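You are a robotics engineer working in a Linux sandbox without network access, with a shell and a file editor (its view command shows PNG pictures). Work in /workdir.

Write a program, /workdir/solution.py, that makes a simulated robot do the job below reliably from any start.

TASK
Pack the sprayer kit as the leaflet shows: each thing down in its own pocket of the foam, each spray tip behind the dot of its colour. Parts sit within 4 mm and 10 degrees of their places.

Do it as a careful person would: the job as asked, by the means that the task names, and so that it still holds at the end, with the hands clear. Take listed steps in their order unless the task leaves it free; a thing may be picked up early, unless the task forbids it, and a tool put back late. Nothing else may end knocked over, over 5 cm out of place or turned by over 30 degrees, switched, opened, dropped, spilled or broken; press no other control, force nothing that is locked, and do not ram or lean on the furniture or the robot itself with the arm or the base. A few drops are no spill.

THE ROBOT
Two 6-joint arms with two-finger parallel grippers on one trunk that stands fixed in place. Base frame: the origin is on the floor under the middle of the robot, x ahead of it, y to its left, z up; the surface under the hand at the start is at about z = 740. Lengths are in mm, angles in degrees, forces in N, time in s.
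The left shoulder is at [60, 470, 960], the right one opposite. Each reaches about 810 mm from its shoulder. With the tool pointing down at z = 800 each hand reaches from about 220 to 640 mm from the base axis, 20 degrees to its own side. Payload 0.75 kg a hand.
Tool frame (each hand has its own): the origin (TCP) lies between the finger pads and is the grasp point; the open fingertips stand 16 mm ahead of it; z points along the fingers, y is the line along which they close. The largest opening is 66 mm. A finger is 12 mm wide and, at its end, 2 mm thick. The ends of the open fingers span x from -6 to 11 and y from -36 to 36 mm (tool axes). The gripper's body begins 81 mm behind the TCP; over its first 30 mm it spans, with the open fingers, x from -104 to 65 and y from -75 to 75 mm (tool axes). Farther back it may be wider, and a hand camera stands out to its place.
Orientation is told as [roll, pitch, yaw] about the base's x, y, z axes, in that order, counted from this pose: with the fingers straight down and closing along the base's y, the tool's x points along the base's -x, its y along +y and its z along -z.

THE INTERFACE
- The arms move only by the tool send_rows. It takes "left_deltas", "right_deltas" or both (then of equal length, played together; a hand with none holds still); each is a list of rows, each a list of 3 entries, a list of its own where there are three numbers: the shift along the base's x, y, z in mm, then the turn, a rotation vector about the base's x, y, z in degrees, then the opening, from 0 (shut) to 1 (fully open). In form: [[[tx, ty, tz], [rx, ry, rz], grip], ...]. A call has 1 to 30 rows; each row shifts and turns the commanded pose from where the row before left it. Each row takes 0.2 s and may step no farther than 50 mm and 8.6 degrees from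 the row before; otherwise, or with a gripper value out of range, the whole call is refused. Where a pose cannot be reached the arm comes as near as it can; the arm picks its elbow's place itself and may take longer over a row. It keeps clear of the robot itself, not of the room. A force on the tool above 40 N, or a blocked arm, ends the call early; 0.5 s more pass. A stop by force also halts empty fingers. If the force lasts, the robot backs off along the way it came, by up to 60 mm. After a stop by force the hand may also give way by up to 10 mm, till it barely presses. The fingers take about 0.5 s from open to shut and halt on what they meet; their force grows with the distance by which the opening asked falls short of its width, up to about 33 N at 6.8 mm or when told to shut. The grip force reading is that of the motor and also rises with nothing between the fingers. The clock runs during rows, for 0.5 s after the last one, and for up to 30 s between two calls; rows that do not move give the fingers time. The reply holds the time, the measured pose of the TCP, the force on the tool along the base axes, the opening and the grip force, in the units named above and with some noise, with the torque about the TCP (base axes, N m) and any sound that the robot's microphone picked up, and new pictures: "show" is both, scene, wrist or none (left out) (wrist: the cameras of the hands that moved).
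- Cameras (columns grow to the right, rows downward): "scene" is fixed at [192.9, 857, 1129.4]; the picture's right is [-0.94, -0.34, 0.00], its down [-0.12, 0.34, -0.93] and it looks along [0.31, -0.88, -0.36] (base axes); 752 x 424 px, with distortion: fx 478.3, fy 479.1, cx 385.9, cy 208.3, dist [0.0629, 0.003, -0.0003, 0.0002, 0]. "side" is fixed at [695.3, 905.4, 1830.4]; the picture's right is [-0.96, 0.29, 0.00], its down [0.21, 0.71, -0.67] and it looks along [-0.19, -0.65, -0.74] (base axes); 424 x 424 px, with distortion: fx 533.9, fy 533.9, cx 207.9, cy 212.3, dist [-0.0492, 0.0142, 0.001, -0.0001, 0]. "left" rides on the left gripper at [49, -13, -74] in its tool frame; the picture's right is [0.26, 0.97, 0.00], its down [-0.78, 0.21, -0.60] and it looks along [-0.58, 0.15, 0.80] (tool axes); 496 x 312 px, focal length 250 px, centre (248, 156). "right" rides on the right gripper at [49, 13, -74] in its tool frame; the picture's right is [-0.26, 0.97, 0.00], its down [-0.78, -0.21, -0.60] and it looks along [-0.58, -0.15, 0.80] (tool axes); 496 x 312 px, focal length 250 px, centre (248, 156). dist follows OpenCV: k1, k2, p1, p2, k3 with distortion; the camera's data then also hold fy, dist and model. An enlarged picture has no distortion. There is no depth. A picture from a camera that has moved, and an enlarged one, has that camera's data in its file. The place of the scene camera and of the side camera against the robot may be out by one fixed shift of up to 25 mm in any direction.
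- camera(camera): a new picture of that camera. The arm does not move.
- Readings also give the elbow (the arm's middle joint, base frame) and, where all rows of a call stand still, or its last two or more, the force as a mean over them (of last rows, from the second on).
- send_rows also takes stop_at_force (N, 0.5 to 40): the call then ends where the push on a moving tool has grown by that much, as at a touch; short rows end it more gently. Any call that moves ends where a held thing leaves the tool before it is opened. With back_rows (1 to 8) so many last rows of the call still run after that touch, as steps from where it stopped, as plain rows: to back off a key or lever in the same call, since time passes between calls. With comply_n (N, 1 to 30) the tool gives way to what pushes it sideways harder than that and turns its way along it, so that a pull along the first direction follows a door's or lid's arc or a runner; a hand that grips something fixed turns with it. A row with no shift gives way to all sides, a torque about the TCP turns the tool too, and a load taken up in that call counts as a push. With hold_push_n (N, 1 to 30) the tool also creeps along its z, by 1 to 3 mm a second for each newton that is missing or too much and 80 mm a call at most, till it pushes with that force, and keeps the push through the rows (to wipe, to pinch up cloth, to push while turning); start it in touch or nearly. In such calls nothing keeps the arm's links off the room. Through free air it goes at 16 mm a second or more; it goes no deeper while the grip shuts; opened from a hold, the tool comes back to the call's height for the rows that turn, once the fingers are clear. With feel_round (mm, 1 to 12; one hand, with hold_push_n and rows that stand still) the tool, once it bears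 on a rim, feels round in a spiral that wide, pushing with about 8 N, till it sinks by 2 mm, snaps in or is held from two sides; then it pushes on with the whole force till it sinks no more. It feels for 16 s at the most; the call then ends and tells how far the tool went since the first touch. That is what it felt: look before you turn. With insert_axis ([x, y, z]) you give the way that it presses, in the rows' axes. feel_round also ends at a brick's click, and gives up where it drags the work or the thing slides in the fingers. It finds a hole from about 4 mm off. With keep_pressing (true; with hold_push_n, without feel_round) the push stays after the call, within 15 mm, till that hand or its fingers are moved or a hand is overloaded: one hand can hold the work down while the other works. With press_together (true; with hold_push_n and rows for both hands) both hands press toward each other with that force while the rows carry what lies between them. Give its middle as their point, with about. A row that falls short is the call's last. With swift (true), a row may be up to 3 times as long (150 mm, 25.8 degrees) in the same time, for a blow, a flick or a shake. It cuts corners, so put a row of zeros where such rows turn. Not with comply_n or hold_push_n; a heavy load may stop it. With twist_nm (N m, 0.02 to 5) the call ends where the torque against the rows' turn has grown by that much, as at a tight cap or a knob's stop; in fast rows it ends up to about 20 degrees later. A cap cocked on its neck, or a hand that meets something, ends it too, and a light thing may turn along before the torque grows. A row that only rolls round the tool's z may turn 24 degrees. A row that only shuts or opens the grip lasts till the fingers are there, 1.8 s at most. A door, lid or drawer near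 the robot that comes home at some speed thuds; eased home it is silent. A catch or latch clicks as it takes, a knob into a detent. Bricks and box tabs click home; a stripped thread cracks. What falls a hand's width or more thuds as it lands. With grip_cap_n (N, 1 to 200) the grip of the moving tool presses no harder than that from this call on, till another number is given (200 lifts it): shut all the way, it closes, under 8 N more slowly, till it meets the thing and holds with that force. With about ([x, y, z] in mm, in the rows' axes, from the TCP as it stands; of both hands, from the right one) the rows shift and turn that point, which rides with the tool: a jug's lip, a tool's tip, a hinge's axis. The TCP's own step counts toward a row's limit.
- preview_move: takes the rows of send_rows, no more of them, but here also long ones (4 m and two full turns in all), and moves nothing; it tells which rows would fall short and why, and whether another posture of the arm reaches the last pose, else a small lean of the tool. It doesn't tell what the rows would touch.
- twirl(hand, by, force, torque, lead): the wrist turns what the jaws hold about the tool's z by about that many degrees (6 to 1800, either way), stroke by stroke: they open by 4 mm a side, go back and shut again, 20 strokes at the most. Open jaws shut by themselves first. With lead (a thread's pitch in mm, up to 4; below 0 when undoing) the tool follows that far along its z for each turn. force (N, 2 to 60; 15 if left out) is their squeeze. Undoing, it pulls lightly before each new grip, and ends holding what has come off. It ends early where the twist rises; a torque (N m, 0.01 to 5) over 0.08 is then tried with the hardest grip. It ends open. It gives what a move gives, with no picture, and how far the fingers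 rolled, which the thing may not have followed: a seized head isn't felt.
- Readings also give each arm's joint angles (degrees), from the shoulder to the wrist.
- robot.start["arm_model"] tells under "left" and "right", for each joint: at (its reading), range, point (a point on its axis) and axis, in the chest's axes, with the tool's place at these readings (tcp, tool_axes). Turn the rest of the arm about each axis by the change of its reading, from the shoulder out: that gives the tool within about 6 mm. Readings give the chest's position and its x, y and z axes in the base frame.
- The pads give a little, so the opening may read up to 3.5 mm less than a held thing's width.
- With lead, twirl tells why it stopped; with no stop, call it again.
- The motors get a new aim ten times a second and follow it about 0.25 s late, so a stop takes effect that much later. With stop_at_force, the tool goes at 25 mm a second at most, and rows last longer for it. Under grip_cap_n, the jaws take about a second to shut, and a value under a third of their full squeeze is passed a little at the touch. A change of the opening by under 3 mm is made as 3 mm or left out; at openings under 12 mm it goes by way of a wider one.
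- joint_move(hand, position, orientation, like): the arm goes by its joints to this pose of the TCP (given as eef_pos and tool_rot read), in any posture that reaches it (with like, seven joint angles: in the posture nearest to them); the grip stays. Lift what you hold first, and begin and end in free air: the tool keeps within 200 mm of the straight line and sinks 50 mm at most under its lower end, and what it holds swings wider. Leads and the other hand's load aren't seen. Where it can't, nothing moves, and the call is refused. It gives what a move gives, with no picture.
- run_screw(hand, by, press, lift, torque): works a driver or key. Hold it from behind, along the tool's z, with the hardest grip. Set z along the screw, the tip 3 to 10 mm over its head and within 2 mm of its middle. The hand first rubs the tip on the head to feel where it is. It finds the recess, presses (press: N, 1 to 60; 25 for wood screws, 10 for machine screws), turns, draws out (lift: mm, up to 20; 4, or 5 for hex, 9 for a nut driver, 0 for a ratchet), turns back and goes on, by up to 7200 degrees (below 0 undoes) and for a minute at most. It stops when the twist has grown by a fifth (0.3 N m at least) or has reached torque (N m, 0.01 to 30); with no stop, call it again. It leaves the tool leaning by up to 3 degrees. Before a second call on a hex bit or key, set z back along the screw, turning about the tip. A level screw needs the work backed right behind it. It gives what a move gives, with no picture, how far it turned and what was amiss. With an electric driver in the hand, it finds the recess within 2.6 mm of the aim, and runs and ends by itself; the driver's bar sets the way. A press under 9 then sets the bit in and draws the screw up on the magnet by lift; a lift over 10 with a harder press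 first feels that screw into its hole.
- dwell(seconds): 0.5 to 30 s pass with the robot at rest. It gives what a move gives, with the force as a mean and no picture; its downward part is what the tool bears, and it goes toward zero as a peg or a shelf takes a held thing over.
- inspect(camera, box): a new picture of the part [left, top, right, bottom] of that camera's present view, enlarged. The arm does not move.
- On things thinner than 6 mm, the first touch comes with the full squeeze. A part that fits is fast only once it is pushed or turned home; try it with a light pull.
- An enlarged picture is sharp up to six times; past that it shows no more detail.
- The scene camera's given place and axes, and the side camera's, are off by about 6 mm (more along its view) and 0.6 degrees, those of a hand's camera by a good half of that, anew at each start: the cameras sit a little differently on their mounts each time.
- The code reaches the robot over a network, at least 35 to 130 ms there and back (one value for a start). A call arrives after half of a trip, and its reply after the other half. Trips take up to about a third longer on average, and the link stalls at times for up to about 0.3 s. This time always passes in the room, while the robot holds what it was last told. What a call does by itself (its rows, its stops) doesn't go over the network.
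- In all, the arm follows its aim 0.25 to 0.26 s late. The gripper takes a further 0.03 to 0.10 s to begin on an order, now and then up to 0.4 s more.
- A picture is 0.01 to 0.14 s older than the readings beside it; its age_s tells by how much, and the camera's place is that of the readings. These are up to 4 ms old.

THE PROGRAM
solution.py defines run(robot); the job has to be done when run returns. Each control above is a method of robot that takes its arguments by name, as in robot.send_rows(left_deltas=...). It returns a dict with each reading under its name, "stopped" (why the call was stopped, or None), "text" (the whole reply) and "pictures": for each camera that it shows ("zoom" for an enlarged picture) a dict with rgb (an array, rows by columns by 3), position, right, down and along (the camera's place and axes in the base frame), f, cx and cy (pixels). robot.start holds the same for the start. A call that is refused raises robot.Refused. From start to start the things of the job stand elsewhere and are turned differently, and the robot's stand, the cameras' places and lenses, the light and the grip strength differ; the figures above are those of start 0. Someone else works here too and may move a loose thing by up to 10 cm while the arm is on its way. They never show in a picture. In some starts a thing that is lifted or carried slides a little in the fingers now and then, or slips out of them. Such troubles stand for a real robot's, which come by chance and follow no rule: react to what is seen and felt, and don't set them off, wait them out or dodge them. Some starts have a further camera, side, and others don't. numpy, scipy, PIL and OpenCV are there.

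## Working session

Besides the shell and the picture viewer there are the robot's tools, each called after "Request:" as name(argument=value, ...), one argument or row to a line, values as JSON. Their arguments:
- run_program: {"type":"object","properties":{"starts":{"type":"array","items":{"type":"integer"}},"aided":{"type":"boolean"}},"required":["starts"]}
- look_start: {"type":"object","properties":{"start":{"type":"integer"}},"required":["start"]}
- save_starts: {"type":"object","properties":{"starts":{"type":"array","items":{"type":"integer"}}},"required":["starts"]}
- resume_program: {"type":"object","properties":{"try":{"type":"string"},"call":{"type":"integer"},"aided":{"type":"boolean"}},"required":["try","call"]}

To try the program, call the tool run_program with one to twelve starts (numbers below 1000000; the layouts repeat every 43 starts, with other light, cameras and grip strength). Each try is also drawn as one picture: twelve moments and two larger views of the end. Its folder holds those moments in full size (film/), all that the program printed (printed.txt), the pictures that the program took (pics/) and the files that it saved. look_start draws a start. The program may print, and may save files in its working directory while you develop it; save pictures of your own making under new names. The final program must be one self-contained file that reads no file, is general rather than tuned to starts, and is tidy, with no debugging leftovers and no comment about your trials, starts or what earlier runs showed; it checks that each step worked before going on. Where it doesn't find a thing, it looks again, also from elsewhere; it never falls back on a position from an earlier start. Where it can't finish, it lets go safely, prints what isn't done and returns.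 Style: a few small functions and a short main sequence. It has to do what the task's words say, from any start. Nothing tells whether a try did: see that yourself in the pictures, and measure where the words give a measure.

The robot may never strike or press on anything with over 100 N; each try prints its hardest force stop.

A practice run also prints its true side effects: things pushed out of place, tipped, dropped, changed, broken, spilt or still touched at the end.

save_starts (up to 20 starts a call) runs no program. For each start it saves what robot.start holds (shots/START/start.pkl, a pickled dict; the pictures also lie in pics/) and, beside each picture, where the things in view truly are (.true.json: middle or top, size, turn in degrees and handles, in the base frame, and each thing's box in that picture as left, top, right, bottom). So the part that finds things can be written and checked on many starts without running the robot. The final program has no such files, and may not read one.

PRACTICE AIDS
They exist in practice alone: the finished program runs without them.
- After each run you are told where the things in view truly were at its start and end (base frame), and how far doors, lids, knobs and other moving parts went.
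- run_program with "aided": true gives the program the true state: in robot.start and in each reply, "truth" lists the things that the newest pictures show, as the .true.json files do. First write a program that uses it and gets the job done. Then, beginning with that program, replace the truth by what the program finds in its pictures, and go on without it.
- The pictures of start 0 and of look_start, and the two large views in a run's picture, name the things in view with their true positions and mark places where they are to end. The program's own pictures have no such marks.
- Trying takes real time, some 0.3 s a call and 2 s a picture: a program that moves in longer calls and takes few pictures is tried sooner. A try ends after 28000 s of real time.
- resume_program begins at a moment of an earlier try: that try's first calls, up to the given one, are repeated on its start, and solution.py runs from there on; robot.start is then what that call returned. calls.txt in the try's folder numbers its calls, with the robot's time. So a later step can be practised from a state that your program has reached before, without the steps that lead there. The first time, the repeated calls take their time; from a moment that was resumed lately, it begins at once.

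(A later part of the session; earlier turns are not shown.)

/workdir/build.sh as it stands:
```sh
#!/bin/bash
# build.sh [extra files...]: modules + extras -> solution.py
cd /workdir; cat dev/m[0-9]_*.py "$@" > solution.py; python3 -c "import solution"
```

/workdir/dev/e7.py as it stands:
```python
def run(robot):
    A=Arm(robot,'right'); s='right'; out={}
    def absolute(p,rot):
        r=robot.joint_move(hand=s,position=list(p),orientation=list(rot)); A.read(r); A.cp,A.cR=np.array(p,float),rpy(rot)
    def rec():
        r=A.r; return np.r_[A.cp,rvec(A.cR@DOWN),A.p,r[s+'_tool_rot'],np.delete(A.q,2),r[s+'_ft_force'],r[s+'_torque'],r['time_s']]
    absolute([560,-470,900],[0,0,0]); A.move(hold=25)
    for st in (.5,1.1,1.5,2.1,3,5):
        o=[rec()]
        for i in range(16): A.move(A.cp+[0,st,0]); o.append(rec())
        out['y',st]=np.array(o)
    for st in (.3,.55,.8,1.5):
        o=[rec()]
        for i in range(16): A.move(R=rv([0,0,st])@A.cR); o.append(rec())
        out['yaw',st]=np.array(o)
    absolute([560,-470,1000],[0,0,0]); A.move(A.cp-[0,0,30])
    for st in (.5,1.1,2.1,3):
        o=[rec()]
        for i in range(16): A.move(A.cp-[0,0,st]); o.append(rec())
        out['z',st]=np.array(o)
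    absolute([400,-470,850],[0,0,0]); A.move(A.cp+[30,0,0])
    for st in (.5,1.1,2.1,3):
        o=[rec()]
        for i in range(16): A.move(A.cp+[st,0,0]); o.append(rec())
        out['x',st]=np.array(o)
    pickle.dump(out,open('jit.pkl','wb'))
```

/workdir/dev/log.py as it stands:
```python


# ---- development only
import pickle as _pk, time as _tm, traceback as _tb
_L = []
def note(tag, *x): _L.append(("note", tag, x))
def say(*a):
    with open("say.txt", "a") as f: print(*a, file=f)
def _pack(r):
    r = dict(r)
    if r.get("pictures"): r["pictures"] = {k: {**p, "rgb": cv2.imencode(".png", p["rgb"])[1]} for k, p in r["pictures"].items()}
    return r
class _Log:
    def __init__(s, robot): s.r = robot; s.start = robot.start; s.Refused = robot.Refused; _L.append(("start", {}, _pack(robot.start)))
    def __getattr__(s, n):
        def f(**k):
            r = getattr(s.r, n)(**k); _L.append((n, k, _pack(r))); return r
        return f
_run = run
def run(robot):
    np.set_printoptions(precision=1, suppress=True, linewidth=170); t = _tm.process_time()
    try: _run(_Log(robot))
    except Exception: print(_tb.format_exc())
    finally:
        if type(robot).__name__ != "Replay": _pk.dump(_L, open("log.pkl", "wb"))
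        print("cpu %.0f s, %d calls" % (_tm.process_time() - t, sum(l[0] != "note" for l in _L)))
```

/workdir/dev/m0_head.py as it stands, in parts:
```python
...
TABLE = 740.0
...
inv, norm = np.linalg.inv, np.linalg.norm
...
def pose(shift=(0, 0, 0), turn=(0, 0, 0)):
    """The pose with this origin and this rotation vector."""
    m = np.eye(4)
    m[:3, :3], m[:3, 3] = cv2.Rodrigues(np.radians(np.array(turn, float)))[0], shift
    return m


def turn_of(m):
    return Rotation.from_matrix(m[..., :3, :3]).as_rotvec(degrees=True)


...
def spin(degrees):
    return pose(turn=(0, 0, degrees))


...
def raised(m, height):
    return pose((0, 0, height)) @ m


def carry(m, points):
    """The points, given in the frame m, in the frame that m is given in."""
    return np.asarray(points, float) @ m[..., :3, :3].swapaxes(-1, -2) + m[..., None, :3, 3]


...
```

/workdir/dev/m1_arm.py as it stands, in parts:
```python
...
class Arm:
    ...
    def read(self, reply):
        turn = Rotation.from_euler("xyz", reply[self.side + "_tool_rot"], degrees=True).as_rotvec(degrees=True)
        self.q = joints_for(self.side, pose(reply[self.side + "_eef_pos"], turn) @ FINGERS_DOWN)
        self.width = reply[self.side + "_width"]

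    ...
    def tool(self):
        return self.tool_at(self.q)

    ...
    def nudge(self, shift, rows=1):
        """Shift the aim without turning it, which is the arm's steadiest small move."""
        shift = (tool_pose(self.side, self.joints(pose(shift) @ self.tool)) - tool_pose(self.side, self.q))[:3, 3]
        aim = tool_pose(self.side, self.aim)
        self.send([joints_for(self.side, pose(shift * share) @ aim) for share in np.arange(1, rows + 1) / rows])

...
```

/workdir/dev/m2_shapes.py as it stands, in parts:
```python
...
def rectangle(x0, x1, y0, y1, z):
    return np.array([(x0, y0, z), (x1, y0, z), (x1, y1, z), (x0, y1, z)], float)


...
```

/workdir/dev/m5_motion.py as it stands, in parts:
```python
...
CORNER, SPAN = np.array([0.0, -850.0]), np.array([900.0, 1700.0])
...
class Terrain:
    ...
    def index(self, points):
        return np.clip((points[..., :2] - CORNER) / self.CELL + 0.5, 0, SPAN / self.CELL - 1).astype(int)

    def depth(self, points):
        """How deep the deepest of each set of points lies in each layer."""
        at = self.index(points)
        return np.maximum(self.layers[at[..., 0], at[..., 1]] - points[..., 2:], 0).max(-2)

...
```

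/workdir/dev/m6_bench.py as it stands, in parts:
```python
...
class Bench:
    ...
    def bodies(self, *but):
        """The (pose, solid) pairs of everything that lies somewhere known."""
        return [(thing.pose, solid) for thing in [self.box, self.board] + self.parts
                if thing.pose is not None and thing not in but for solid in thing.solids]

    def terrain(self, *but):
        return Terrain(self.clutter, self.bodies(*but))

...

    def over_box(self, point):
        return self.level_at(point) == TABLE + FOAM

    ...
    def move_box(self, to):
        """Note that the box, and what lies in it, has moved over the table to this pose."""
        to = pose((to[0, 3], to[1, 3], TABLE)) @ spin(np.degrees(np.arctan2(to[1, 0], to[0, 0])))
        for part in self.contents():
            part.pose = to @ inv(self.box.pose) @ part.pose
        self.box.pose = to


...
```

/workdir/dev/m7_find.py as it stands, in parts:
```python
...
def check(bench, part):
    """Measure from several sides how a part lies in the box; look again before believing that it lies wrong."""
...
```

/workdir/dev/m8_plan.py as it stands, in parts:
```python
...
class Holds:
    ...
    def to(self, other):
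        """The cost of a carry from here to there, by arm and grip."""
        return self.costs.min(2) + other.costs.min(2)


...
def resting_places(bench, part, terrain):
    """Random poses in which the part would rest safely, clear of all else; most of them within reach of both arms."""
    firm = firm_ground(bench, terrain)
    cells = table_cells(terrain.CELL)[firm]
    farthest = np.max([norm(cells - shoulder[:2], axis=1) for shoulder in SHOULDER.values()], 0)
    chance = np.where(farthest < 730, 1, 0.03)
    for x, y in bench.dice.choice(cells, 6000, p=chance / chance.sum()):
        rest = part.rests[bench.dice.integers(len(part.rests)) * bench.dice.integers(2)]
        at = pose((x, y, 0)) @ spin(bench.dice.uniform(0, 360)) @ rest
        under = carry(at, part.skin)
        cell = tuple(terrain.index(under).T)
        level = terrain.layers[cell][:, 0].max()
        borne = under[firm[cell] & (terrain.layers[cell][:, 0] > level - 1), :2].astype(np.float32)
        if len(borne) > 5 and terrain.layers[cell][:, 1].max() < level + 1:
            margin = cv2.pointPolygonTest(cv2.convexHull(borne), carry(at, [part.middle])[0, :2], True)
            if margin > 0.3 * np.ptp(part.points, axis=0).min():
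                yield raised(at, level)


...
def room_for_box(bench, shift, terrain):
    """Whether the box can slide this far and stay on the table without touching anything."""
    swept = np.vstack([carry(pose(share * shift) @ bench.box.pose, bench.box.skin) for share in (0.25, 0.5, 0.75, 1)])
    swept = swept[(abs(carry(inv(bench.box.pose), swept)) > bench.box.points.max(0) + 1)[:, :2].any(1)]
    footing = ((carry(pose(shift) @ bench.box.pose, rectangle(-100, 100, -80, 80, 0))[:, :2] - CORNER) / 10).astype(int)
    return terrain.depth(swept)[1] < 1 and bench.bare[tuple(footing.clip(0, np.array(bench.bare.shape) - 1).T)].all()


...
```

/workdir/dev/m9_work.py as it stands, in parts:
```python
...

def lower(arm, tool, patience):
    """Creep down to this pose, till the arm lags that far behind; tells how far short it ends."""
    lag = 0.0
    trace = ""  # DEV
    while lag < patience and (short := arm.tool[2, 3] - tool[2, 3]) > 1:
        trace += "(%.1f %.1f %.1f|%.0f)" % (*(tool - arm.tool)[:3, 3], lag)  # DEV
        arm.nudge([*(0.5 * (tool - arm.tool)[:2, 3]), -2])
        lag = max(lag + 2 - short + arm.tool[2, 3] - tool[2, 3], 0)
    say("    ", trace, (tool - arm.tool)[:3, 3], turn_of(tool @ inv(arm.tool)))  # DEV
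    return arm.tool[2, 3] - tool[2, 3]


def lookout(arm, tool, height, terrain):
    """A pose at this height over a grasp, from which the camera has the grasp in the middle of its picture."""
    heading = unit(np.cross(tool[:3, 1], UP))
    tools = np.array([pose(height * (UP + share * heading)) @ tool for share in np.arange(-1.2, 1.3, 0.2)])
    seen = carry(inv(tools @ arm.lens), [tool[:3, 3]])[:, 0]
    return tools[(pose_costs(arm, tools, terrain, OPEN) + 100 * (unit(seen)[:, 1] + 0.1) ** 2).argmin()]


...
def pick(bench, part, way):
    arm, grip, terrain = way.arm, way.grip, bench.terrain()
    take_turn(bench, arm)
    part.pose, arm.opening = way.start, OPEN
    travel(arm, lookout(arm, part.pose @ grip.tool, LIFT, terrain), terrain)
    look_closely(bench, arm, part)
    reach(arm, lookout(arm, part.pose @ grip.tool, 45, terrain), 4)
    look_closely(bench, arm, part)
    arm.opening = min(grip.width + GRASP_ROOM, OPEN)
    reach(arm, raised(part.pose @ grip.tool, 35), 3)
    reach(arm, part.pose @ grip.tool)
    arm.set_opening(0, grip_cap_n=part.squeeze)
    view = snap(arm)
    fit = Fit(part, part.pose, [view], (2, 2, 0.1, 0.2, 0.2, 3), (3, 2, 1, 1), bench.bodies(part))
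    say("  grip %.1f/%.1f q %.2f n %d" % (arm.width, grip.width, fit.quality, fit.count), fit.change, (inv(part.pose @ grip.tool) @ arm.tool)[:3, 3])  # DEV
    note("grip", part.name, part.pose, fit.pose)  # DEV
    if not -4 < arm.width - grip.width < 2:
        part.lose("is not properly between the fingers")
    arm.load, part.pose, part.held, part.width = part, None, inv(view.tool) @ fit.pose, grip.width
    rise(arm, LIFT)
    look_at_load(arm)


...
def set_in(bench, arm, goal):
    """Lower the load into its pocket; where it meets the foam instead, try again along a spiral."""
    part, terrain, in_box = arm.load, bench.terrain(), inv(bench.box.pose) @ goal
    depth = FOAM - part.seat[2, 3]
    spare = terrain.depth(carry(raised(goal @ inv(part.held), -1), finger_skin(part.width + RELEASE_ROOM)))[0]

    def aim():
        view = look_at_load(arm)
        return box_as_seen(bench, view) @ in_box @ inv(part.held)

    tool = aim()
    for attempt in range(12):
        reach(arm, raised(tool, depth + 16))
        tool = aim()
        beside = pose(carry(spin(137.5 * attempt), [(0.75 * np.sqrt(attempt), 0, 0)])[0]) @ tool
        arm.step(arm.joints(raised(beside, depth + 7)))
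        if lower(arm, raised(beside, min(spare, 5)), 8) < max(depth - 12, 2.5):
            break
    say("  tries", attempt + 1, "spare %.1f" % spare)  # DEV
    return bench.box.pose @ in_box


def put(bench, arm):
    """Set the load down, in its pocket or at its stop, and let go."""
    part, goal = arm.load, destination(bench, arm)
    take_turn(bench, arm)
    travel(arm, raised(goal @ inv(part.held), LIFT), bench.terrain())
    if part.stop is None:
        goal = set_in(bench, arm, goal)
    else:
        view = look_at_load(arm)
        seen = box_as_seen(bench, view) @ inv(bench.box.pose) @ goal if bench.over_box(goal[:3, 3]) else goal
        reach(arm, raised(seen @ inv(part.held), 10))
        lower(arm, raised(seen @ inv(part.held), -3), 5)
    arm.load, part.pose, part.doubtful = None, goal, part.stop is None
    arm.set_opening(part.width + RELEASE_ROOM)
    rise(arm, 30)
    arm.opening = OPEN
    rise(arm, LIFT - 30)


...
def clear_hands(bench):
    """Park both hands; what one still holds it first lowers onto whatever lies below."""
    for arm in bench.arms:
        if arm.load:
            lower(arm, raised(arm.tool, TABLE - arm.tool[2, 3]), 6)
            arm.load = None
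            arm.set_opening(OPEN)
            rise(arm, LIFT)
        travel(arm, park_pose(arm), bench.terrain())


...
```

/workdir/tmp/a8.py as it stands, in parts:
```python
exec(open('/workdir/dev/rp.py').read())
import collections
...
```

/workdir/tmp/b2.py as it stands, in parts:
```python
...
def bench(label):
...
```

```bash
cd /workdir && cat > dev/ed.py <<'E'
def sub(f,a,b,n=1):
    import glob
    f=glob.glob('/workdir/dev/'+f+'_*.py')[0]
    s=open(f).read(); assert s.count(a)>=1,(f,a); assert n==0 or s.count(a)==n,(f,a,s.count(a)); open(f,'w').write(s.replace(a,b))
def swap(f,a,b,new):
    import glob
    f=glob.glob('/workdir/dev/'+f+'_*.py')[0]
    s=open(f).read(); i=s.index(a); j=s.index(b,i+1) if b else len(s); open(f,'w').write(s[:i]+new+s[j:])
E
python3 - <<'E'
exec(open('/workdir/dev/ed.py').read())
sub('m0','''def carry(m, points):''','''def levelled(m):
    """The pose with the same origin and the same heading of its y axis, and with z straight up."""
    return pose(m[:3, 3], (0, 0, np.degrees(np.arctan2(-m[0, 1], m[1, 1]))))


def carry(m, points):''')
sub('m6',"to = pose((to[0, 3], to[1, 3], TABLE)) @ spin(np.degrees(np.arctan2(to[1, 0], to[0, 0])))","to = raised(levelled(to), TABLE - to[2, 3])")
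sub('m9',"(2, 2, 0.1, 0.2, 0.2, 3), (3, 2, 1, 1), bench.bodies(part))","(0.3, 2, 0.1, 0.2, 0.2, 3), (3, 2, 1, 1), bench.bodies(part), levelled(view.tool))")
swap('m9','def lower(','def lookout','''def lower(arm, tool):
    """Creep down to this pose, or till the hand sinks no further; tells how far short it ends."""
    gaps = [arm.tool[2, 3] - tool[2, 3]]
    trace = ""  # DEV
    while gaps[-1] > 1 and 2 * len(gaps) < gaps[0] - gaps[-1] + 20 and (len(gaps) < 6 or gaps[-6] > gaps[-1] + 1):
        trace += "(%.1f %.1f %.1f)" % (*(tool - arm.tool)[:3, 3],)  # DEV
        arm.nudge([*(0.5 * (tool - arm.tool)[:2, 3]), -2])
        gaps.append(arm.tool[2, 3] - tool[2, 3])
    say("    ", trace, (tool - arm.tool)[:3, 3], turn_of(tool @ inv(arm.tool)))  # DEV
    return gaps[-1]


''')
sub('m9',"min(spare, 5)), 8) < max(depth - 12, 2.5)","min(spare, 5))) < max(depth - 12, 3.2)")
sub('m9',"range(12):","range(16):")
sub('m9',"inv(part.held), -3), 5)","inv(part.held), -3))")
sub('m9',"TABLE - arm.tool[2, 3]), 6)","TABLE - arm.tool[2, 3]))")
sub('m8','''        if len(borne) > 5 and terrain''','''        if len(borne) > 5 and bench.on_table(under) and terrain''')
sub('m8','''    footing = ((carry(pose(shift) @ bench.box.pose, rectangle(-100, 100, -80, 80, 0))[:, :2] - CORNER) / 10).astype(int)
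    return terrain.depth(swept)[1] < 1 and bench.bare[tuple(footing.clip(0, np.array(bench.bare.shape) - 1).T)].all()
''','''    footing = carry(pose(shift) @ bench.box.pose, rectangle(-100, 100, -80, 80, 0))
    return terrain.depth(swept)[1] < 1 and bench.on_table(footing)
''')
sub('m6','''    def over_box(self, point):''','''    def on_table(self, points):
        cells = ((points[:, :2] - CORNER) / 10).round().clip(0, np.array(self.bare.shape) - 1)
        return self.bare[tuple(cells.astype(int).T)].all()

    def over_box(self, point):''')
E
./build.sh dev/log.py; cat > dev/st.sh <<'E'
#!/bin/bash
# st.sh run-prefix: unusual lines of say.txt
for d in /workdir/runs/$1*; do echo "== $(basename $d)"; grep -v '^     ' $d/say.txt | grep 'cost\|drag\|TROUBLE\|tries [2-9]\|tries 1[0-9]\|\(close\|check.*\|box \) q 0.[0-6][0-9] n [0-9]* \[\|Error' | grep -v 'cost 1\?[0-9] total \(1\?[0-9]\|[45][0-9]\) ' | cut -c1-120; done
E
chmod +x dev/st.sh
```

```text
(no output)
```

Request:
run_program(
  starts=[17,18,3,8,9],
  aided=true,
)

```text
start 17: the program ran to its end; ended at 2549 s after 1455 calls; force stops 0; side effects: none; picture: runs/027_start17/film.png
truly, at the start (base frame, mm): kit box middle [457.0, -88.0, 772.0], turned -81.0 degrees; cordless sprayer middle [515.0, 305.0, 764.0], turned -103.0 degrees; refill bottle middle [431.0, 186.0, 762.0], turned -84.0 degrees; refill bottle middle [294.0, 177.0, 762.0], turned -143.0 degrees; cleaning brush middle [363.0, 358.0, 748.0], turned 84.0 degrees; spare battery middle [291.0, -600.0, 749.0], turned -36.0 degrees; banded cable hank middle [296.0, 392.0, 749.0], turned -4.0 degrees; small funnel middle [592.0, -380.0, 762.0], turned 151.0 degrees; dosing cup middle [525.0, -494.0,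 761.0], turned -161.0 degrees; charging adaptor middle [439.0, -544.0, 761.0], turned -79.0 degrees; spray tip middle [525.0, -378.0, 755.0], turned 64.0 degrees; spray tip middle [448.0, -419.0, 755.0], turned -77.0 degrees; spray tip middle [450.0, -334.0, 755.0], turned -157.0 degrees; spare filter middle [266.0, -167.0, 756.0], turned -12.0 degrees; spare filter middle [469.0, -608.0, 756.0], turned 57.0 degrees; kitting board middle [328.0, -410.0, 746.0], turned -90.0 degrees
truly, at the end (base frame, mm): kit box middle [448.0, -95.0, 772.0], turned -81.0 degrees; cordless sprayer middle [463.0, -41.0, 777.0], turned -81.0 degrees; refill bottle middle [430.0, -148.0, 777.0], turned -81.0 degrees; refill bottle middle [419.0, -88.0, 777.0], turned -81.0 degrees; cleaning brush middle [329.0, -2.0, 778.0], turned -81.0 degrees; spare battery middle [346.0, -104.0, 777.0], turned 100.0 degrees; banded cable hank middle [362.0, -196.0, 778.0], turned -81.0 degrees; small funnel middle [557.0, -203.0, 780.0], turned -123.0 degrees; dosing cup middle [495.0, -189.0, 778.0], turned -36.0 degrees; charging adaptor middle [498.0, -231.0, 786.0], turned 99.0 degrees; spray tip middle [446.0, -191.0, 780.0], turned -162.0 degrees; spray tip middle [451.0, -220.0, 780.0], turned -63.0 degrees; spray tip middle [456.0, -250.0, 780.0], turned 83.0 degrees; spare filter middle [410.0, -249.0, 780.0], turned -169.0 degrees; spare filter middle [405.0, -209.0, 780.0], turned -84.0 degrees; kitting board middle [328.0, -410.0, 746.0], turned -90.0 degrees
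the bottle is not where it was
the adaptor is not where it was put
the adaptor is not where it was
the adaptor is not where it was put
Not done: not known to lie in its pocket: adaptor
cpu 412 s, 1456 calls

start 18: the program ran to its end; ended at 1861 s after 1004 calls; force stops 0; side effects: none; picture: runs/027_start18/film.png
truly, at the start (base frame, mm): kit box middle [392.0, -147.0, 772.0], turned -89.0 degrees; cordless sprayer middle [520.0, 236.0, 764.0], turned -96.0 degrees; refill bottle middle [408.0, 147.0, 762.0], turned -90.0 degrees; refill bottle middle [301.0, 200.0, 762.0], turned -159.0 degrees; cleaning brush middle [383.0, 254.0, 748.0], turned -93.0 degrees; spare battery middle [608.0, -564.0, 749.0], turned -83.0 degrees; banded cable hank middle [328.0, 337.0, 749.0], turned 176.0 degrees; small funnel middle [559.0, -464.0, 762.0], turned -130.0 degrees; dosing cup middle [533.0, -628.0, 761.0], turned -151.0 degrees; charging adaptor middle [522.0, -374.0, 761.0], turned 55.0 degrees; spray tip middle [563.0, -551.0, 755.0], turned -176.0 degrees; spray tip middle [437.0, -513.0, 755.0], turned -59.0 degrees; spray tip middle [599.0, -302.0, 755.0], turned -144.0 degrees; spare filter middle [418.0, -403.0, 756.0], turned -65.0 degrees; spare filter middle [604.0, -226.0, 756.0], turned 117.0 degrees; kitting board middle [328.0, -460.0, 746.0], turned -90.0 degrees
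truly, at the end (base frame, mm): kit box middle [392.0, -147.0, 772.0], turned -90.0 degrees; cordless sprayer middle [415.0, -97.0, 777.0], turned -90.0 degrees; refill bottle middle [364.0, -136.0, 777.0], turned -90.0 degrees; refill bottle middle [364.0, -196.0, 777.0], turned -90.0 degrees; cleaning brush middle [287.0, -37.0, 780.0], turned -90.0 degrees; spare battery middle [289.0, -141.0, 777.0], turned 90.0 degrees; banded cable hank middle [290.0, -233.0, 778.0], turned -90.0 degrees; small funnel middle [482.0, -271.0, 780.0], turned 6.0 degrees; dosing cup middle [422.0, -249.0, 778.0], turned 51.0 degrees; charging adaptor middle [421.0, -296.0, 778.0], turned 90.0 degrees; spray tip middle [373.0, -241.0, 780.0], turned 33.0 degrees; spray tip middle [374.0, -272.0, 780.0], turned -25.0 degrees; spray tip middle [374.0, -302.0, 780.0], turned 158.0 degrees; spare filter middle [331.0, -293.0, 780.0], turned -65.0 degrees; spare filter middle [330.0, -253.0, 780.0], turned -106.0 degrees; kitting board middle [328.0, -460.0, 746.0], turned -90.0 degrees
the battery is not where it was
Not done: not known to lie in its pocket: brush
cpu 224 s, 1005 calls

start 3: the program did not end by itself; ended at 25584 s after 8842 calls; force stops 1, the hardest at 40 N; side effects: none; picture: runs/027_start3/film.png
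truly, at the start (base frame, mm): kit box middle [407.0, -79.0, 772.0], turned -85.0 degrees; cordless sprayer middle [521.0, 282.0, 764.0], turned -93.0 degrees; refill bottle middle [414.0, 244.0, 762.0], turned -92.0 degrees; refill bottle middle [352.0, 170.0, 762.0], turned -92.0 degrees; cleaning brush middle [301.0, 354.0, 748.0], turned -105.0 degrees; spare battery middle [604.0, -331.0, 749.0], turned -97.0 degrees; banded cable hank middle [311.0, 227.0, 749.0], turned -178.0 degrees; small funnel middle [584.0, -537.0, 762.0], turned -6.0 degrees; dosing cup middle [495.0, -404.0, 761.0], turned -37.0 degrees; charging adaptor middle [423.0, -475.0, 761.0], turned 108.0 degrees; spray tip middle [414.0, -363.0, 755.0], turned -117.0 degrees; spray tip middle [581.0, -441.0, 755.0], turned 126.0 degrees; spray tip middle [458.0, -313.0, 755.0], turned 3.0 degrees; spare filter middle [245.0, -490.0, 749.0], turned -91.0 degrees; spare filter middle [509.0, -558.0, 756.0], turned -175.0 degrees; kitting board middle [319.0, -429.0, 746.0], turned -90.0 degrees
truly, at the end (base frame, mm): kit box middle [385.0, -57.0, 772.0], turned -86.0 degrees; cordless sprayer middle [403.0, -6.0, 777.0], turned -87.0 degrees; refill bottle middle [357.0, -48.0, 777.0], turned -85.0 degrees; refill bottle middle [362.0, -110.0, 777.0], turned -86.0 degrees; cleaning brush middle [274.0, 46.0, 778.0], turned -86.0 degrees; spare battery middle [282.0, -56.0, 777.0], turned 94.0 degrees; banded cable hank middle [290.0, -149.0, 778.0], turned -86.0 degrees; small funnel middle [482.0, -175.0, 780.0], turned 42.0 degrees; dosing cup middle [422.0, -156.0, 778.0], turned 157.0 degrees; charging adaptor middle [423.0, -204.0, 778.0], turned 94.0 degrees; spray tip middle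 [374.0, -151.0, 780.0], turned 75.0 degrees; spray tip middle [376.0, -183.0, 780.0], turned 170.0 degrees; spray tip middle [378.0, -212.0, 780.0], turned -159.0 degrees; spare filter middle [365.0, -78.0, 786.0], turned -85.0 degrees; spare filter middle [330.0, -166.0, 780.0], turned 23.0 degrees; kitting board middle [319.0, -429.0, 746.0], turned -90.0 degrees
the left arm was stopped: stopped in row 1 (left hand): the force on the tool passed its limit at 40 N (the readings are from after the stop); the commanded pose is now the measured one
the right arm was stopped: it cannot get there
the filter is not properly between the fingers
the filter is not properly between the fingers
the filter is not where it was put
the box is not where it was

start 8: the program ran to its end; ended at 3385 s after 1650 calls; force stops 0; side effects: none; picture: runs/027_start8/film.png
truly, at the start (base frame, mm): kit box middle [389.0, 19.0, 772.0], turned 82.0 degrees; cordless sprayer middle [468.0, 355.0, 764.0], turned -90.0 degrees; refill bottle middle [414.0, 287.0, 762.0], turned -75.0 degrees; refill bottle middle [287.0, 280.0, 762.0], turned -92.0 degrees; cleaning brush middle [268.0, 492.0, 748.0], turned -62.0 degrees; spare battery middle [239.0, -523.0, 749.0], turned -170.0 degrees; banded cable hank middle [305.0, 387.0, 749.0], turned -86.0 degrees; small funnel middle [487.0, -493.0, 762.0], turned 12.0 degrees; dosing cup middle [539.0, -274.0, 761.0], turned -112.0 degrees; charging adaptor middle [375.0, -443.0, 761.0], turned 127.0 degrees; spray tip middle [400.0, -280.0, 755.0], turned -108.0 degrees; spray tip middle [522.0, -398.0, 755.0], turned -76.0 degrees; spray tip middle [421.0, -213.0, 755.0], turned -77.0 degrees; spare filter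 middle [310.0, -501.0, 756.0], turned 61.0 degrees; spare filter middle [202.0, -225.0, 749.0], turned -91.0 degrees; kitting board middle [278.0, -310.0, 746.0], turned -90.0 degrees
truly, at the end (base frame, mm): kit box middle [399.0, 17.0, 772.0], turned 82.0 degrees; cordless sprayer middle [369.0, -30.0, 777.0], turned 82.0 degrees; refill bottle middle [425.0, 2.0, 777.0], turned 83.0 degrees; refill bottle middle [433.0, 64.0, 777.0], turned 82.0 degrees; cleaning brush middle [485.0, -106.0, 778.0], turned 82.0 degrees; spare battery middle [500.0, -4.0, 777.0], turned 82.0 degrees; banded cable hank middle [512.0, 88.0, 778.0], turned 82.0 degrees; small funnel middle [330.0, 154.0, 780.0], turned 160.0 degrees; dosing cup middle [383.0, 123.0, 778.0], turned 12.0 degrees; charging adaptor middle [392.0, 167.0, 786.0], turned -98.0 degrees; spray tip middle [429.0, 108.0, 780.0], turned -90.0 degrees; spray tip middle [433.0, 138.0, 780.0], turned 114.0 degrees; spray tip middle [438.0, 167.0, 780.0], turned 128.0 degrees; spare filter middle [474.0, 114.0, 780.0], turned -29.0 degrees; spare filter middle [480.0, 153.0, 780.0], turned 156.0 degrees; kitting board middle [278.0, -310.0, 746.0], turned -90.0 degrees
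the adaptor is not where it was put
the adaptor is not where it was put
the adaptor is not where it was put
the adaptor is not where it was put
the adaptor is not where it was put
the adaptor is not where it was put
the filter is not where it was
Not done: not known to lie in its pocket: adaptor
cpu 760 s, 1651 calls

start 9: the program ran to its end; ended at 3337 s after 1963 calls; force stops 2, the hardest at 40 N; side effects: none; picture: runs/027_start9/film.png
truly, at the start (base frame, mm): kit box middle [445.0, -2.0, 772.0], turned -89.0 degrees; cordless sprayer middle [523.0, 355.0, 764.0], turned -89.0 degrees; refill bottle middle [471.0, 301.0, 762.0], turned -92.0 degrees; refill bottle middle [344.0, 275.0, 762.0], turned -55.0 degrees; cleaning brush middle [339.0, 485.0, 748.0], turned -44.0 degrees; spare battery middle [412.0, -460.0, 749.0], turned 89.0 degrees; banded cable hank middle [268.0, 60.0, 749.0], turned 101.0 degrees; small funnel middle [482.0, -414.0, 762.0], turned 86.0 degrees; dosing cup middle [581.0, -248.0, 761.0], turned -166.0 degrees; charging adaptor middle [598.0, -322.0, 761.0], turned -67.0 degrees; spray tip middle [511.0, -277.0, 755.0], turned -80.0 degrees; spray tip middle [566.0, -449.0, 755.0], turned -125.0 degrees; spray tip middle [477.0, -218.0, 755.0], turned -63.0 degrees; spare filter middle [515.0, -349.0, 756.0], turned 137.0 degrees; spare filter middle [315.0, -335.0, 764.0], turned 152.0 degrees; kitting board middle [328.0, -310.0, 746.0], turned -90.0 degrees
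truly, at the end (base frame, mm): kit box middle [429.0, 7.0, 772.0], turned -88.0 degrees; cordless sprayer middle [449.0, 59.0, 777.0], turned -88.0 degrees; refill bottle middle [404.0, -42.0, 777.0], turned -88.0 degrees; refill bottle middle [402.0, 20.0, 777.0], turned -88.0 degrees; cleaning brush middle [324.0, 115.0, 778.0], turned 92.0 degrees; spare battery middle [327.0, 13.0, 777.0], turned 92.0 degrees; banded cable hank middle [330.0, -80.0, 778.0], turned 92.0 degrees; small funnel middle [521.0, -114.0, 780.0], turned 24.0 degrees; dosing cup middle [462.0, -93.0, 778.0], turned -76.0 degrees; charging adaptor middle [462.0, -139.0, 778.0], turned -88.0 degrees; spray tip middle [414.0, -86.0, 780.0], turned 96.0 degrees; spray tip middle [415.0, -116.0, 780.0], turned 39.0 degrees; spray tip middle [417.0, -147.0, 780.0], turned -35.0 degrees; spare filter middle [370.0, -99.0, 780.0], turned -85.0 degrees; spare filter middle [372.0, -139.0, 780.0], turned 93.0 degrees; kitting board middle [328.0, -310.0, 746.0], turned -90.0 degrees
the sprayer is not where it was
the left arm was stopped: stopped in row 4 (left hand): the force on the tool passed its limit at 40 N (the readings are from after the stop); the commanded pose is now the measured one
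the brush is not where it was
the brush is not properly between the fingers
the left arm was stopped: stopped in row 1 (left hand): the force on the tool passed its limit at 40 N (the readings are from after the stop); the commanded pose is now the measured one
the brush is not properly between the fingers
the left arm was stopped: it cannot get there
the cup is not where it was
the cup lies another way round
the cup lies another way round
the cup lies another way round
the cup lies another way round
the cup lies another way round
the cup lies another way round
the cup lies another way round
the cup lies another way round
the box is not where it was
Done: each part was seen to lie in its pocket.
cpu 593 s, 1964 calls
```

```bash
cd /workdir; ls; ls runs | tail -20; wc -l dev/m*.py; cat dev/st.sh; cat build.sh
```

```text
build.sh
dev
mont.py
old
pics
runs
shots
solution.py
start0
tmp
022_start10
022_start12
022_start5
022_start6
022_start9
023_start10
023_start7
024_start1
024_start15
024_start4
025_start1
026_start1
026_start12
026_start16
026_start8
027_start17
027_start18
027_start3
027_start8
027_start9
   67 dev/m0_head.py
  135 dev/m1_arm.py
  115 dev/m2_shapes.py
  172 dev/m3_kit.py
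  168 dev/m4_vision.py
   77 dev/m5_motion.py
  257 dev/m6_bench.py
   95 dev/m7_find.py
  138 dev/m8_plan.py
  285 dev/m9_work.py
 1509 total
#!/bin/bash
# st.sh run-prefix: unusual lines of say.txt
for d in /workdir/runs/$1*; do echo "== $(basename $d)"; grep -v '^     ' $d/say.txt | grep 'cost\|drag\|TROUBLE\|tries [2-9]\|tries 1[0-9]\|\(close\|check.*\|box \) q 0.[0-6][0-9] n [0-9]* \[\|Error' | grep -v 'cost 1\?[0-9] total \(1\?[0-9]\|[45][0-9]\) ' | cut -c1-120; done
#!/bin/bash
# build.sh [extra files...]: modules + extras -> solution.py
cd /workdir; cat dev/m[0-9]_*.py "$@" > solution.py; python3 -c "import solution" 
```

```bash
cd /workdir; cat dev/m9_work.py
```

```text
# ---------------------------------------------------------------- picking and putting

def reach(arm, tool, tolerance=1.5):
    """Go to a nearby pose, and again if the arm comes to rest off it."""
    for _ in range(3):
        arm.step(arm.joints(tool))
        if norm((arm.tool - tool)[:3, 3]) < tolerance and norm(turn_of(inv(arm.tool) @ tool)) < tolerance / 3:
            return


def rise(arm, height):
    arm.step(arm.joints(raised(arm.tool, height)))


def lower(arm, tool):
    """Creep down to this pose, or till the hand sinks no further; tells how far short it ends."""
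    gaps = [arm.tool[2, 3] - tool[2, 3]]
    trace = ""  # DEV
    while gaps[-1] > 1 and 2 * len(gaps) < gaps[0] - gaps[-1] + 20 and (len(gaps) < 6 or gaps[-6] > gaps[-1] + 1):
        trace += "(%.1f %.1f %.1f)" % (*(tool - arm.tool)[:3, 3],)  # DEV
        arm.nudge([*(0.5 * (tool - arm.tool)[:2, 3]), -2])
        gaps.append(arm.tool[2, 3] - tool[2, 3])
    say("    ", trace, (tool - arm.tool)[:3, 3], turn_of(tool @ inv(arm.tool)))  # DEV
    return gaps[-1]


def lookout(arm, tool, height, terrain):
    """A pose at this height over a grasp, from which the camera has the grasp in the middle of its picture."""
    heading = unit(np.cross(tool[:3, 1], UP))
    tools = np.array([pose(height * (UP + share * heading)) @ tool for share in np.arange(-1.2, 1.3, 0.2)])
    seen = carry(inv(tools @ arm.lens), [tool[:3, 3]])[:, 0]
    return tools[(pose_costs(arm, tools, terrain, OPEN) + 100 * (unit(seen)[:, 1] + 0.1) ** 2).argmin()]


def look_closely(bench, arm, part):
    """Correct the part's pose from a picture taken near it."""
    fit = refit(bench, part, [snap(arm)], (6, 6, 0.8, 1, 1, 6))
    say("  close q %.2f n %d" % (fit.quality, fit.count), fit.change)  # DEV
    note("close", part.name, part.pose, fit.pose)  # DEV
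    if fit.quality < 0.62:
        part.lose("is not where it was")
    turn, part.pose = norm(turn_of(inv(part.pose) @ fit.pose)), fit.pose
    if turn > 45:
        raise Trouble(f"the {part.name} lies another way round")


def pick(bench, part, way):
    arm, grip, terrain = way.arm, way.grip, bench.terrain()
    take_turn(bench, arm)
    part.pose, arm.opening = way.start, OPEN
    travel(arm, lookout(arm, part.pose @ grip.tool, LIFT, terrain), terrain)
    look_closely(bench, arm, part)
    reach(arm, lookout(arm, part.pose @ grip.tool, 45, terrain), 4)
    look_closely(bench, arm, part)
    arm.opening = min(grip.width + GRASP_ROOM, OPEN)
    reach(arm, raised(part.pose @ grip.tool, 35), 3)
    reach(arm, part.pose @ grip.tool)
    arm.set_opening(0, grip_cap_n=part.squeeze)
    view = snap(arm)
    fit = Fit(part, part.pose, [view], (0.3, 2, 0.1, 0.2, 0.2, 3), (3, 2, 1, 1), bench.bodies(part), levelled(view.tool))
    say("  grip %.1f/%.1f q %.2f n %d" % (arm.width, grip.width, fit.quality, fit.count), fit.change, (inv(part.pose @ grip.tool) @ arm.tool)[:3, 3])  # DEV
    note("grip", part.name, part.pose, fit.pose)  # DEV
    if not -4 < arm.width - grip.width < 2:
        part.lose("is not properly between the fingers")
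    arm.load, part.pose, part.held, part.width = part, None, inv(view.tool) @ fit.pose, grip.width
    rise(arm, LIFT)
    look_at_load(arm)


def look_at_load(arm):
    """Notice whether the part has shifted in the fingers; gives the picture."""
    view, part = snap(arm), arm.load
    same = Fit(part, view.tool @ part.held, [view], (0.1,) * 6, (1, 1))
    moved = best_fit(part, view.tool @ part.held, [view], (5, 0.5, 5, 1.5, 10, 1.5), frame=view.tool)
    say("  held q %.2f n %d | q %.2f n %d" % (same.quality, same.count, moved.quality, moved.count), moved.change)  # DEV
    note("held", part.name, same.pose, moved.pose)  # DEV
    if moved.quality > max(same.quality + 0.15, 0.6):
        part.held = inv(view.tool) @ moved.pose
    return view


def set_in(bench, arm, goal):
    """Lower the load into its pocket; where it meets the foam instead, try again along a spiral."""
    part, terrain, in_box = arm.load, bench.terrain(), inv(bench.box.pose) @ goal
    depth = FOAM - part.seat[2, 3]
    spare = terrain.depth(carry(raised(goal @ inv(part.held), -1), finger_skin(part.width + RELEASE_ROOM)))[0]

    def aim():
        view = look_at_load(arm)
        return box_as_seen(bench, view) @ in_box @ inv(part.held)

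    tool = aim()
    for attempt in range(16):
        reach(arm, raised(tool, depth + 16))
        tool = aim()
        beside = pose(carry(spin(137.5 * attempt), [(0.75 * np.sqrt(attempt), 0, 0)])[0]) @ tool
        arm.step(arm.joints(raised(beside, depth + 7)))
        if lower(arm, raised(beside, min(spare, 5))) < max(depth - 12, 3.2):
            break
    say("  tries", attempt + 1, "spare %.1f" % spare)  # DEV
    return bench.box.pose @ in_box


def put(bench, arm):
    """Set the load down, in its pocket or at its stop, and let go."""
    part, goal = arm.load, destination(bench, arm)
    take_turn(bench, arm)
    travel(arm, raised(goal @ inv(part.held), LIFT), bench.terrain())
    if part.stop is None:
        goal = set_in(bench, arm, goal)
    else:
        view = look_at_load(arm)
        seen = box_as_seen(bench, view) @ inv(bench.box.pose) @ goal if bench.over_box(goal[:3, 3]) else goal
        reach(arm, raised(seen @ inv(part.held), 10))
        lower(arm, raised(seen @ inv(part.held), -3))
    arm.load, part.pose, part.doubtful = None, goal, part.stop is None
    arm.set_opening(part.width + RELEASE_ROOM)
    rise(arm, 30)
    arm.opening = OPEN
    rise(arm, LIFT - 30)


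def drag_box(bench, shift):
    """Slide the box over the table, by the place on its wall that lies in line with its middle."""
    box, terrain = bench.box, bench.terrain()
    here = Holds(bench.arms, box, box.pose).among(terrain, GRASP_ROOM)
    here.costs += (np.cross(here.tools[..., :3, 3] - box.place, unit(shift))[..., 2] / 8) ** 2
    way = Carry(here, Holds(bench.arms, box, pose(shift) @ box.pose))
    say("drag", shift, way.arm.side, "cost %.0f" % way.cost, way.grip.tool[:3, 3])  # DEV
    if way.cost >= HOPELESS:
        raise Trouble("there is no hold on the box")
    arm, steps = way.arm, int(norm(shift) / 20) + 1
    take_turn(bench, arm)
    arm.opening = way.grip.width + GRASP_ROOM
    travel(arm, raised(box.pose @ way.grip.tool, 60), terrain)
    tool = box_as_seen(bench, snap(arm)) @ way.grip.tool
    reach(arm, raised(tool, 25), 3)
    reach(arm, tool, 3)
    arm.set_opening(0, grip_cap_n=15)
    bench.box_lost = True
    for step in range(steps):
        arm.step(arm.joints(pose(shift * (step + 1) / steps) @ tool))
        bench.move_box(pose(shift / steps) @ box.pose)
        bench.dragged += shift / steps
    arm.set_opening(way.grip.width + GRASP_ROOM)
    rise(arm, 60)
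    arm.opening = OPEN


# ---------------------------------------------------------------- the job

def back_off(bench):
    """After a mishap: notice a lost load, free empty fingers, and lift the hands."""
    for arm in bench.arms:
        if arm.load and arm.width < arm.load.width - 5:
            arm.load.last_place, arm.load = arm.tool[:3, 3], None
        if not arm.load and arm.opening < OPEN:
            arm.set_opening(max(arm.opening, arm.width + RELEASE_ROOM))
        if arm.tool[2, 3] < TABLE + LIFT + 30:
            rise(arm, TABLE + LIFT + 40 - arm.tool[2, 3])
        arm.opening = arm.opening if arm.load else OPEN


def persist(bench, step, *about_what, times=30):
    """Repeat a step for as long as it says that there is more to do, backing off after each mishap."""
    mishap = False
    for _ in range(times):
        try:
            if mishap:
                back_off(bench)
            mishap = False
            if not step(bench, *about_what):
                return
        except (Trouble, bench.robot.Refused, ValueError) as trouble:
            print(trouble)
            say("TROUBLE", trouble, _tb.format_exc() if isinstance(trouble, ValueError) else "")  # DEV
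            mishap = True


def tidy_up(bench):
    """Find the box again if need be, or set down what a hand holds; tells whether there was such a thing to do."""
    holding = [arm for arm in bench.arms if arm.load]
    if bench.box_lost:
        bench.box_lost = not search(bench, bench.box.place, functools.partial(find_box, bench))
    elif holding:
        put(bench, holding[0])
    else:
        return False
    return True


def pack(bench, part):
    """Take the next step toward having this part in its pocket; tells whether there are more."""
    if tidy_up(bench):
        return True
    if part.pose is None:
        levels = (TABLE, TABLE + 32, TABLE + 58)
        found = search(bench, part.last_place, lambda views: find(bench, part, views, levels))
        part.doubtful = found and bench.over_box(part.place)
        return found
    if part.doubtful:
        check(bench, part)
        return True
    if seated(bench, part):
        return False
    cost, way, part.stop = route(bench, part)
    say(part.name, way.arm.side, "cost %.0f total %.0f lean %.0f" % (way.cost, cost, tilt(way.start @ way.grip.tool @ FINGERS_DOWN)), "" if part.stop is None else ("stop", part.stop[:3, 3], round(tilt(part.stop))))  # DEV
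    shift = helpful_shift(bench, part, cost)
    if shift.any():
        drag_box(bench, shift)
    elif way.cost < HOPELESS:
        pick(bench, part, way)
    return shift.any() or way.cost < HOPELESS


def return_box(bench):
    """Slide the box back to where it stood."""
    if tidy_up(bench):
        return True
    if norm(bench.dragged) < 15:
        return False
    drag_box(bench, -bench.dragged)
    return True


def take_stock(bench):
    """Find the box, calibrate both arms on it, then find the parts; tells whether that has to be done anew."""
    for arm in bench.arms:
        arm.jump(arm.joints(park_pose(arm)))
    views, sightings = survey(bench, bench.dice.uniform(400, 430)), []
    if not find_box(bench, views):
        return True
    add_sightings(bench, by_sight(bench.box, bench.box.pose, views)[:8], sightings)
    map_clutter(bench, views)
    for arm in bench.arms[::-1]:
        add_sightings(bench, study_box(bench, arm), sightings)
    say(len(sightings), "rms", calibrate(bench, sightings).std().round(2), "box", bench.box.pose[:2, 3], turn_of(bench.box.pose)[2])  # DEV
    note("cal", [(a.offsets, a.lens, a.foot) for a in bench.arms], bench.box.pose)  # DEV
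    if any(sum(view.arm is arm for view, _ in sightings) < 4 for arm in bench.arms):
        return True
    tips = [tip(*pair) for pair in zip(read_dots(bench, [view for view, _ in sightings]), TIPS_X)]
    bench.parts = [sprayer(), bottle(-12), bottle(50), hank(), battery(), brush(), adaptor(), cup(), funnel(),
                   *tips[::-1], spare_filter(105), spare_filter(145)]
    for thing in [bench.board] + sorted(bench.parts, key=lambda part: -part.radius):
        find(bench, thing, views)
    map_clutter(bench, views)
    map_table(bench, views)
    note("found", [t.pose for t in [bench.board] + bench.parts], bench.clutter, bench.bare)  # DEV
    return False


def clear_hands(bench):
    """Park both hands; what one still holds it first lowers onto whatever lies below."""
    for arm in bench.arms:
        if arm.load:
            lower(arm, raised(arm.tool, TABLE - arm.tool[2, 3]))
            arm.load = None
            arm.set_opening(OPEN)
            rise(arm, LIFT)
        travel(arm, park_pose(arm), bench.terrain())


def report(bench):
    left = [part.name for part in bench.parts if part.doubtful or not seated(bench, part)]
    if not bench.parts:
        print("Not done: the box was not found, so nothing is packed.")
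    elif left:
        print("Not done: not known to lie in its pocket:", ", ".join(left))
    elif norm(bench.dragged) > 40:
        print("Not done: all is packed, but the box is not back in its place.")
    else:
        print("Done: each part was seen to lie in its pocket.")


def run(robot):
    bench = Bench(robot)
    persist(bench, take_stock, times=3)
    for _ in range(2):
        for part in bench.parts:
            part.doubtful |= seated(bench, part)
            persist(bench, pack, part)
    persist(bench, return_box, times=8)
    persist(bench, clear_hands, times=3)
    report(bench)
```

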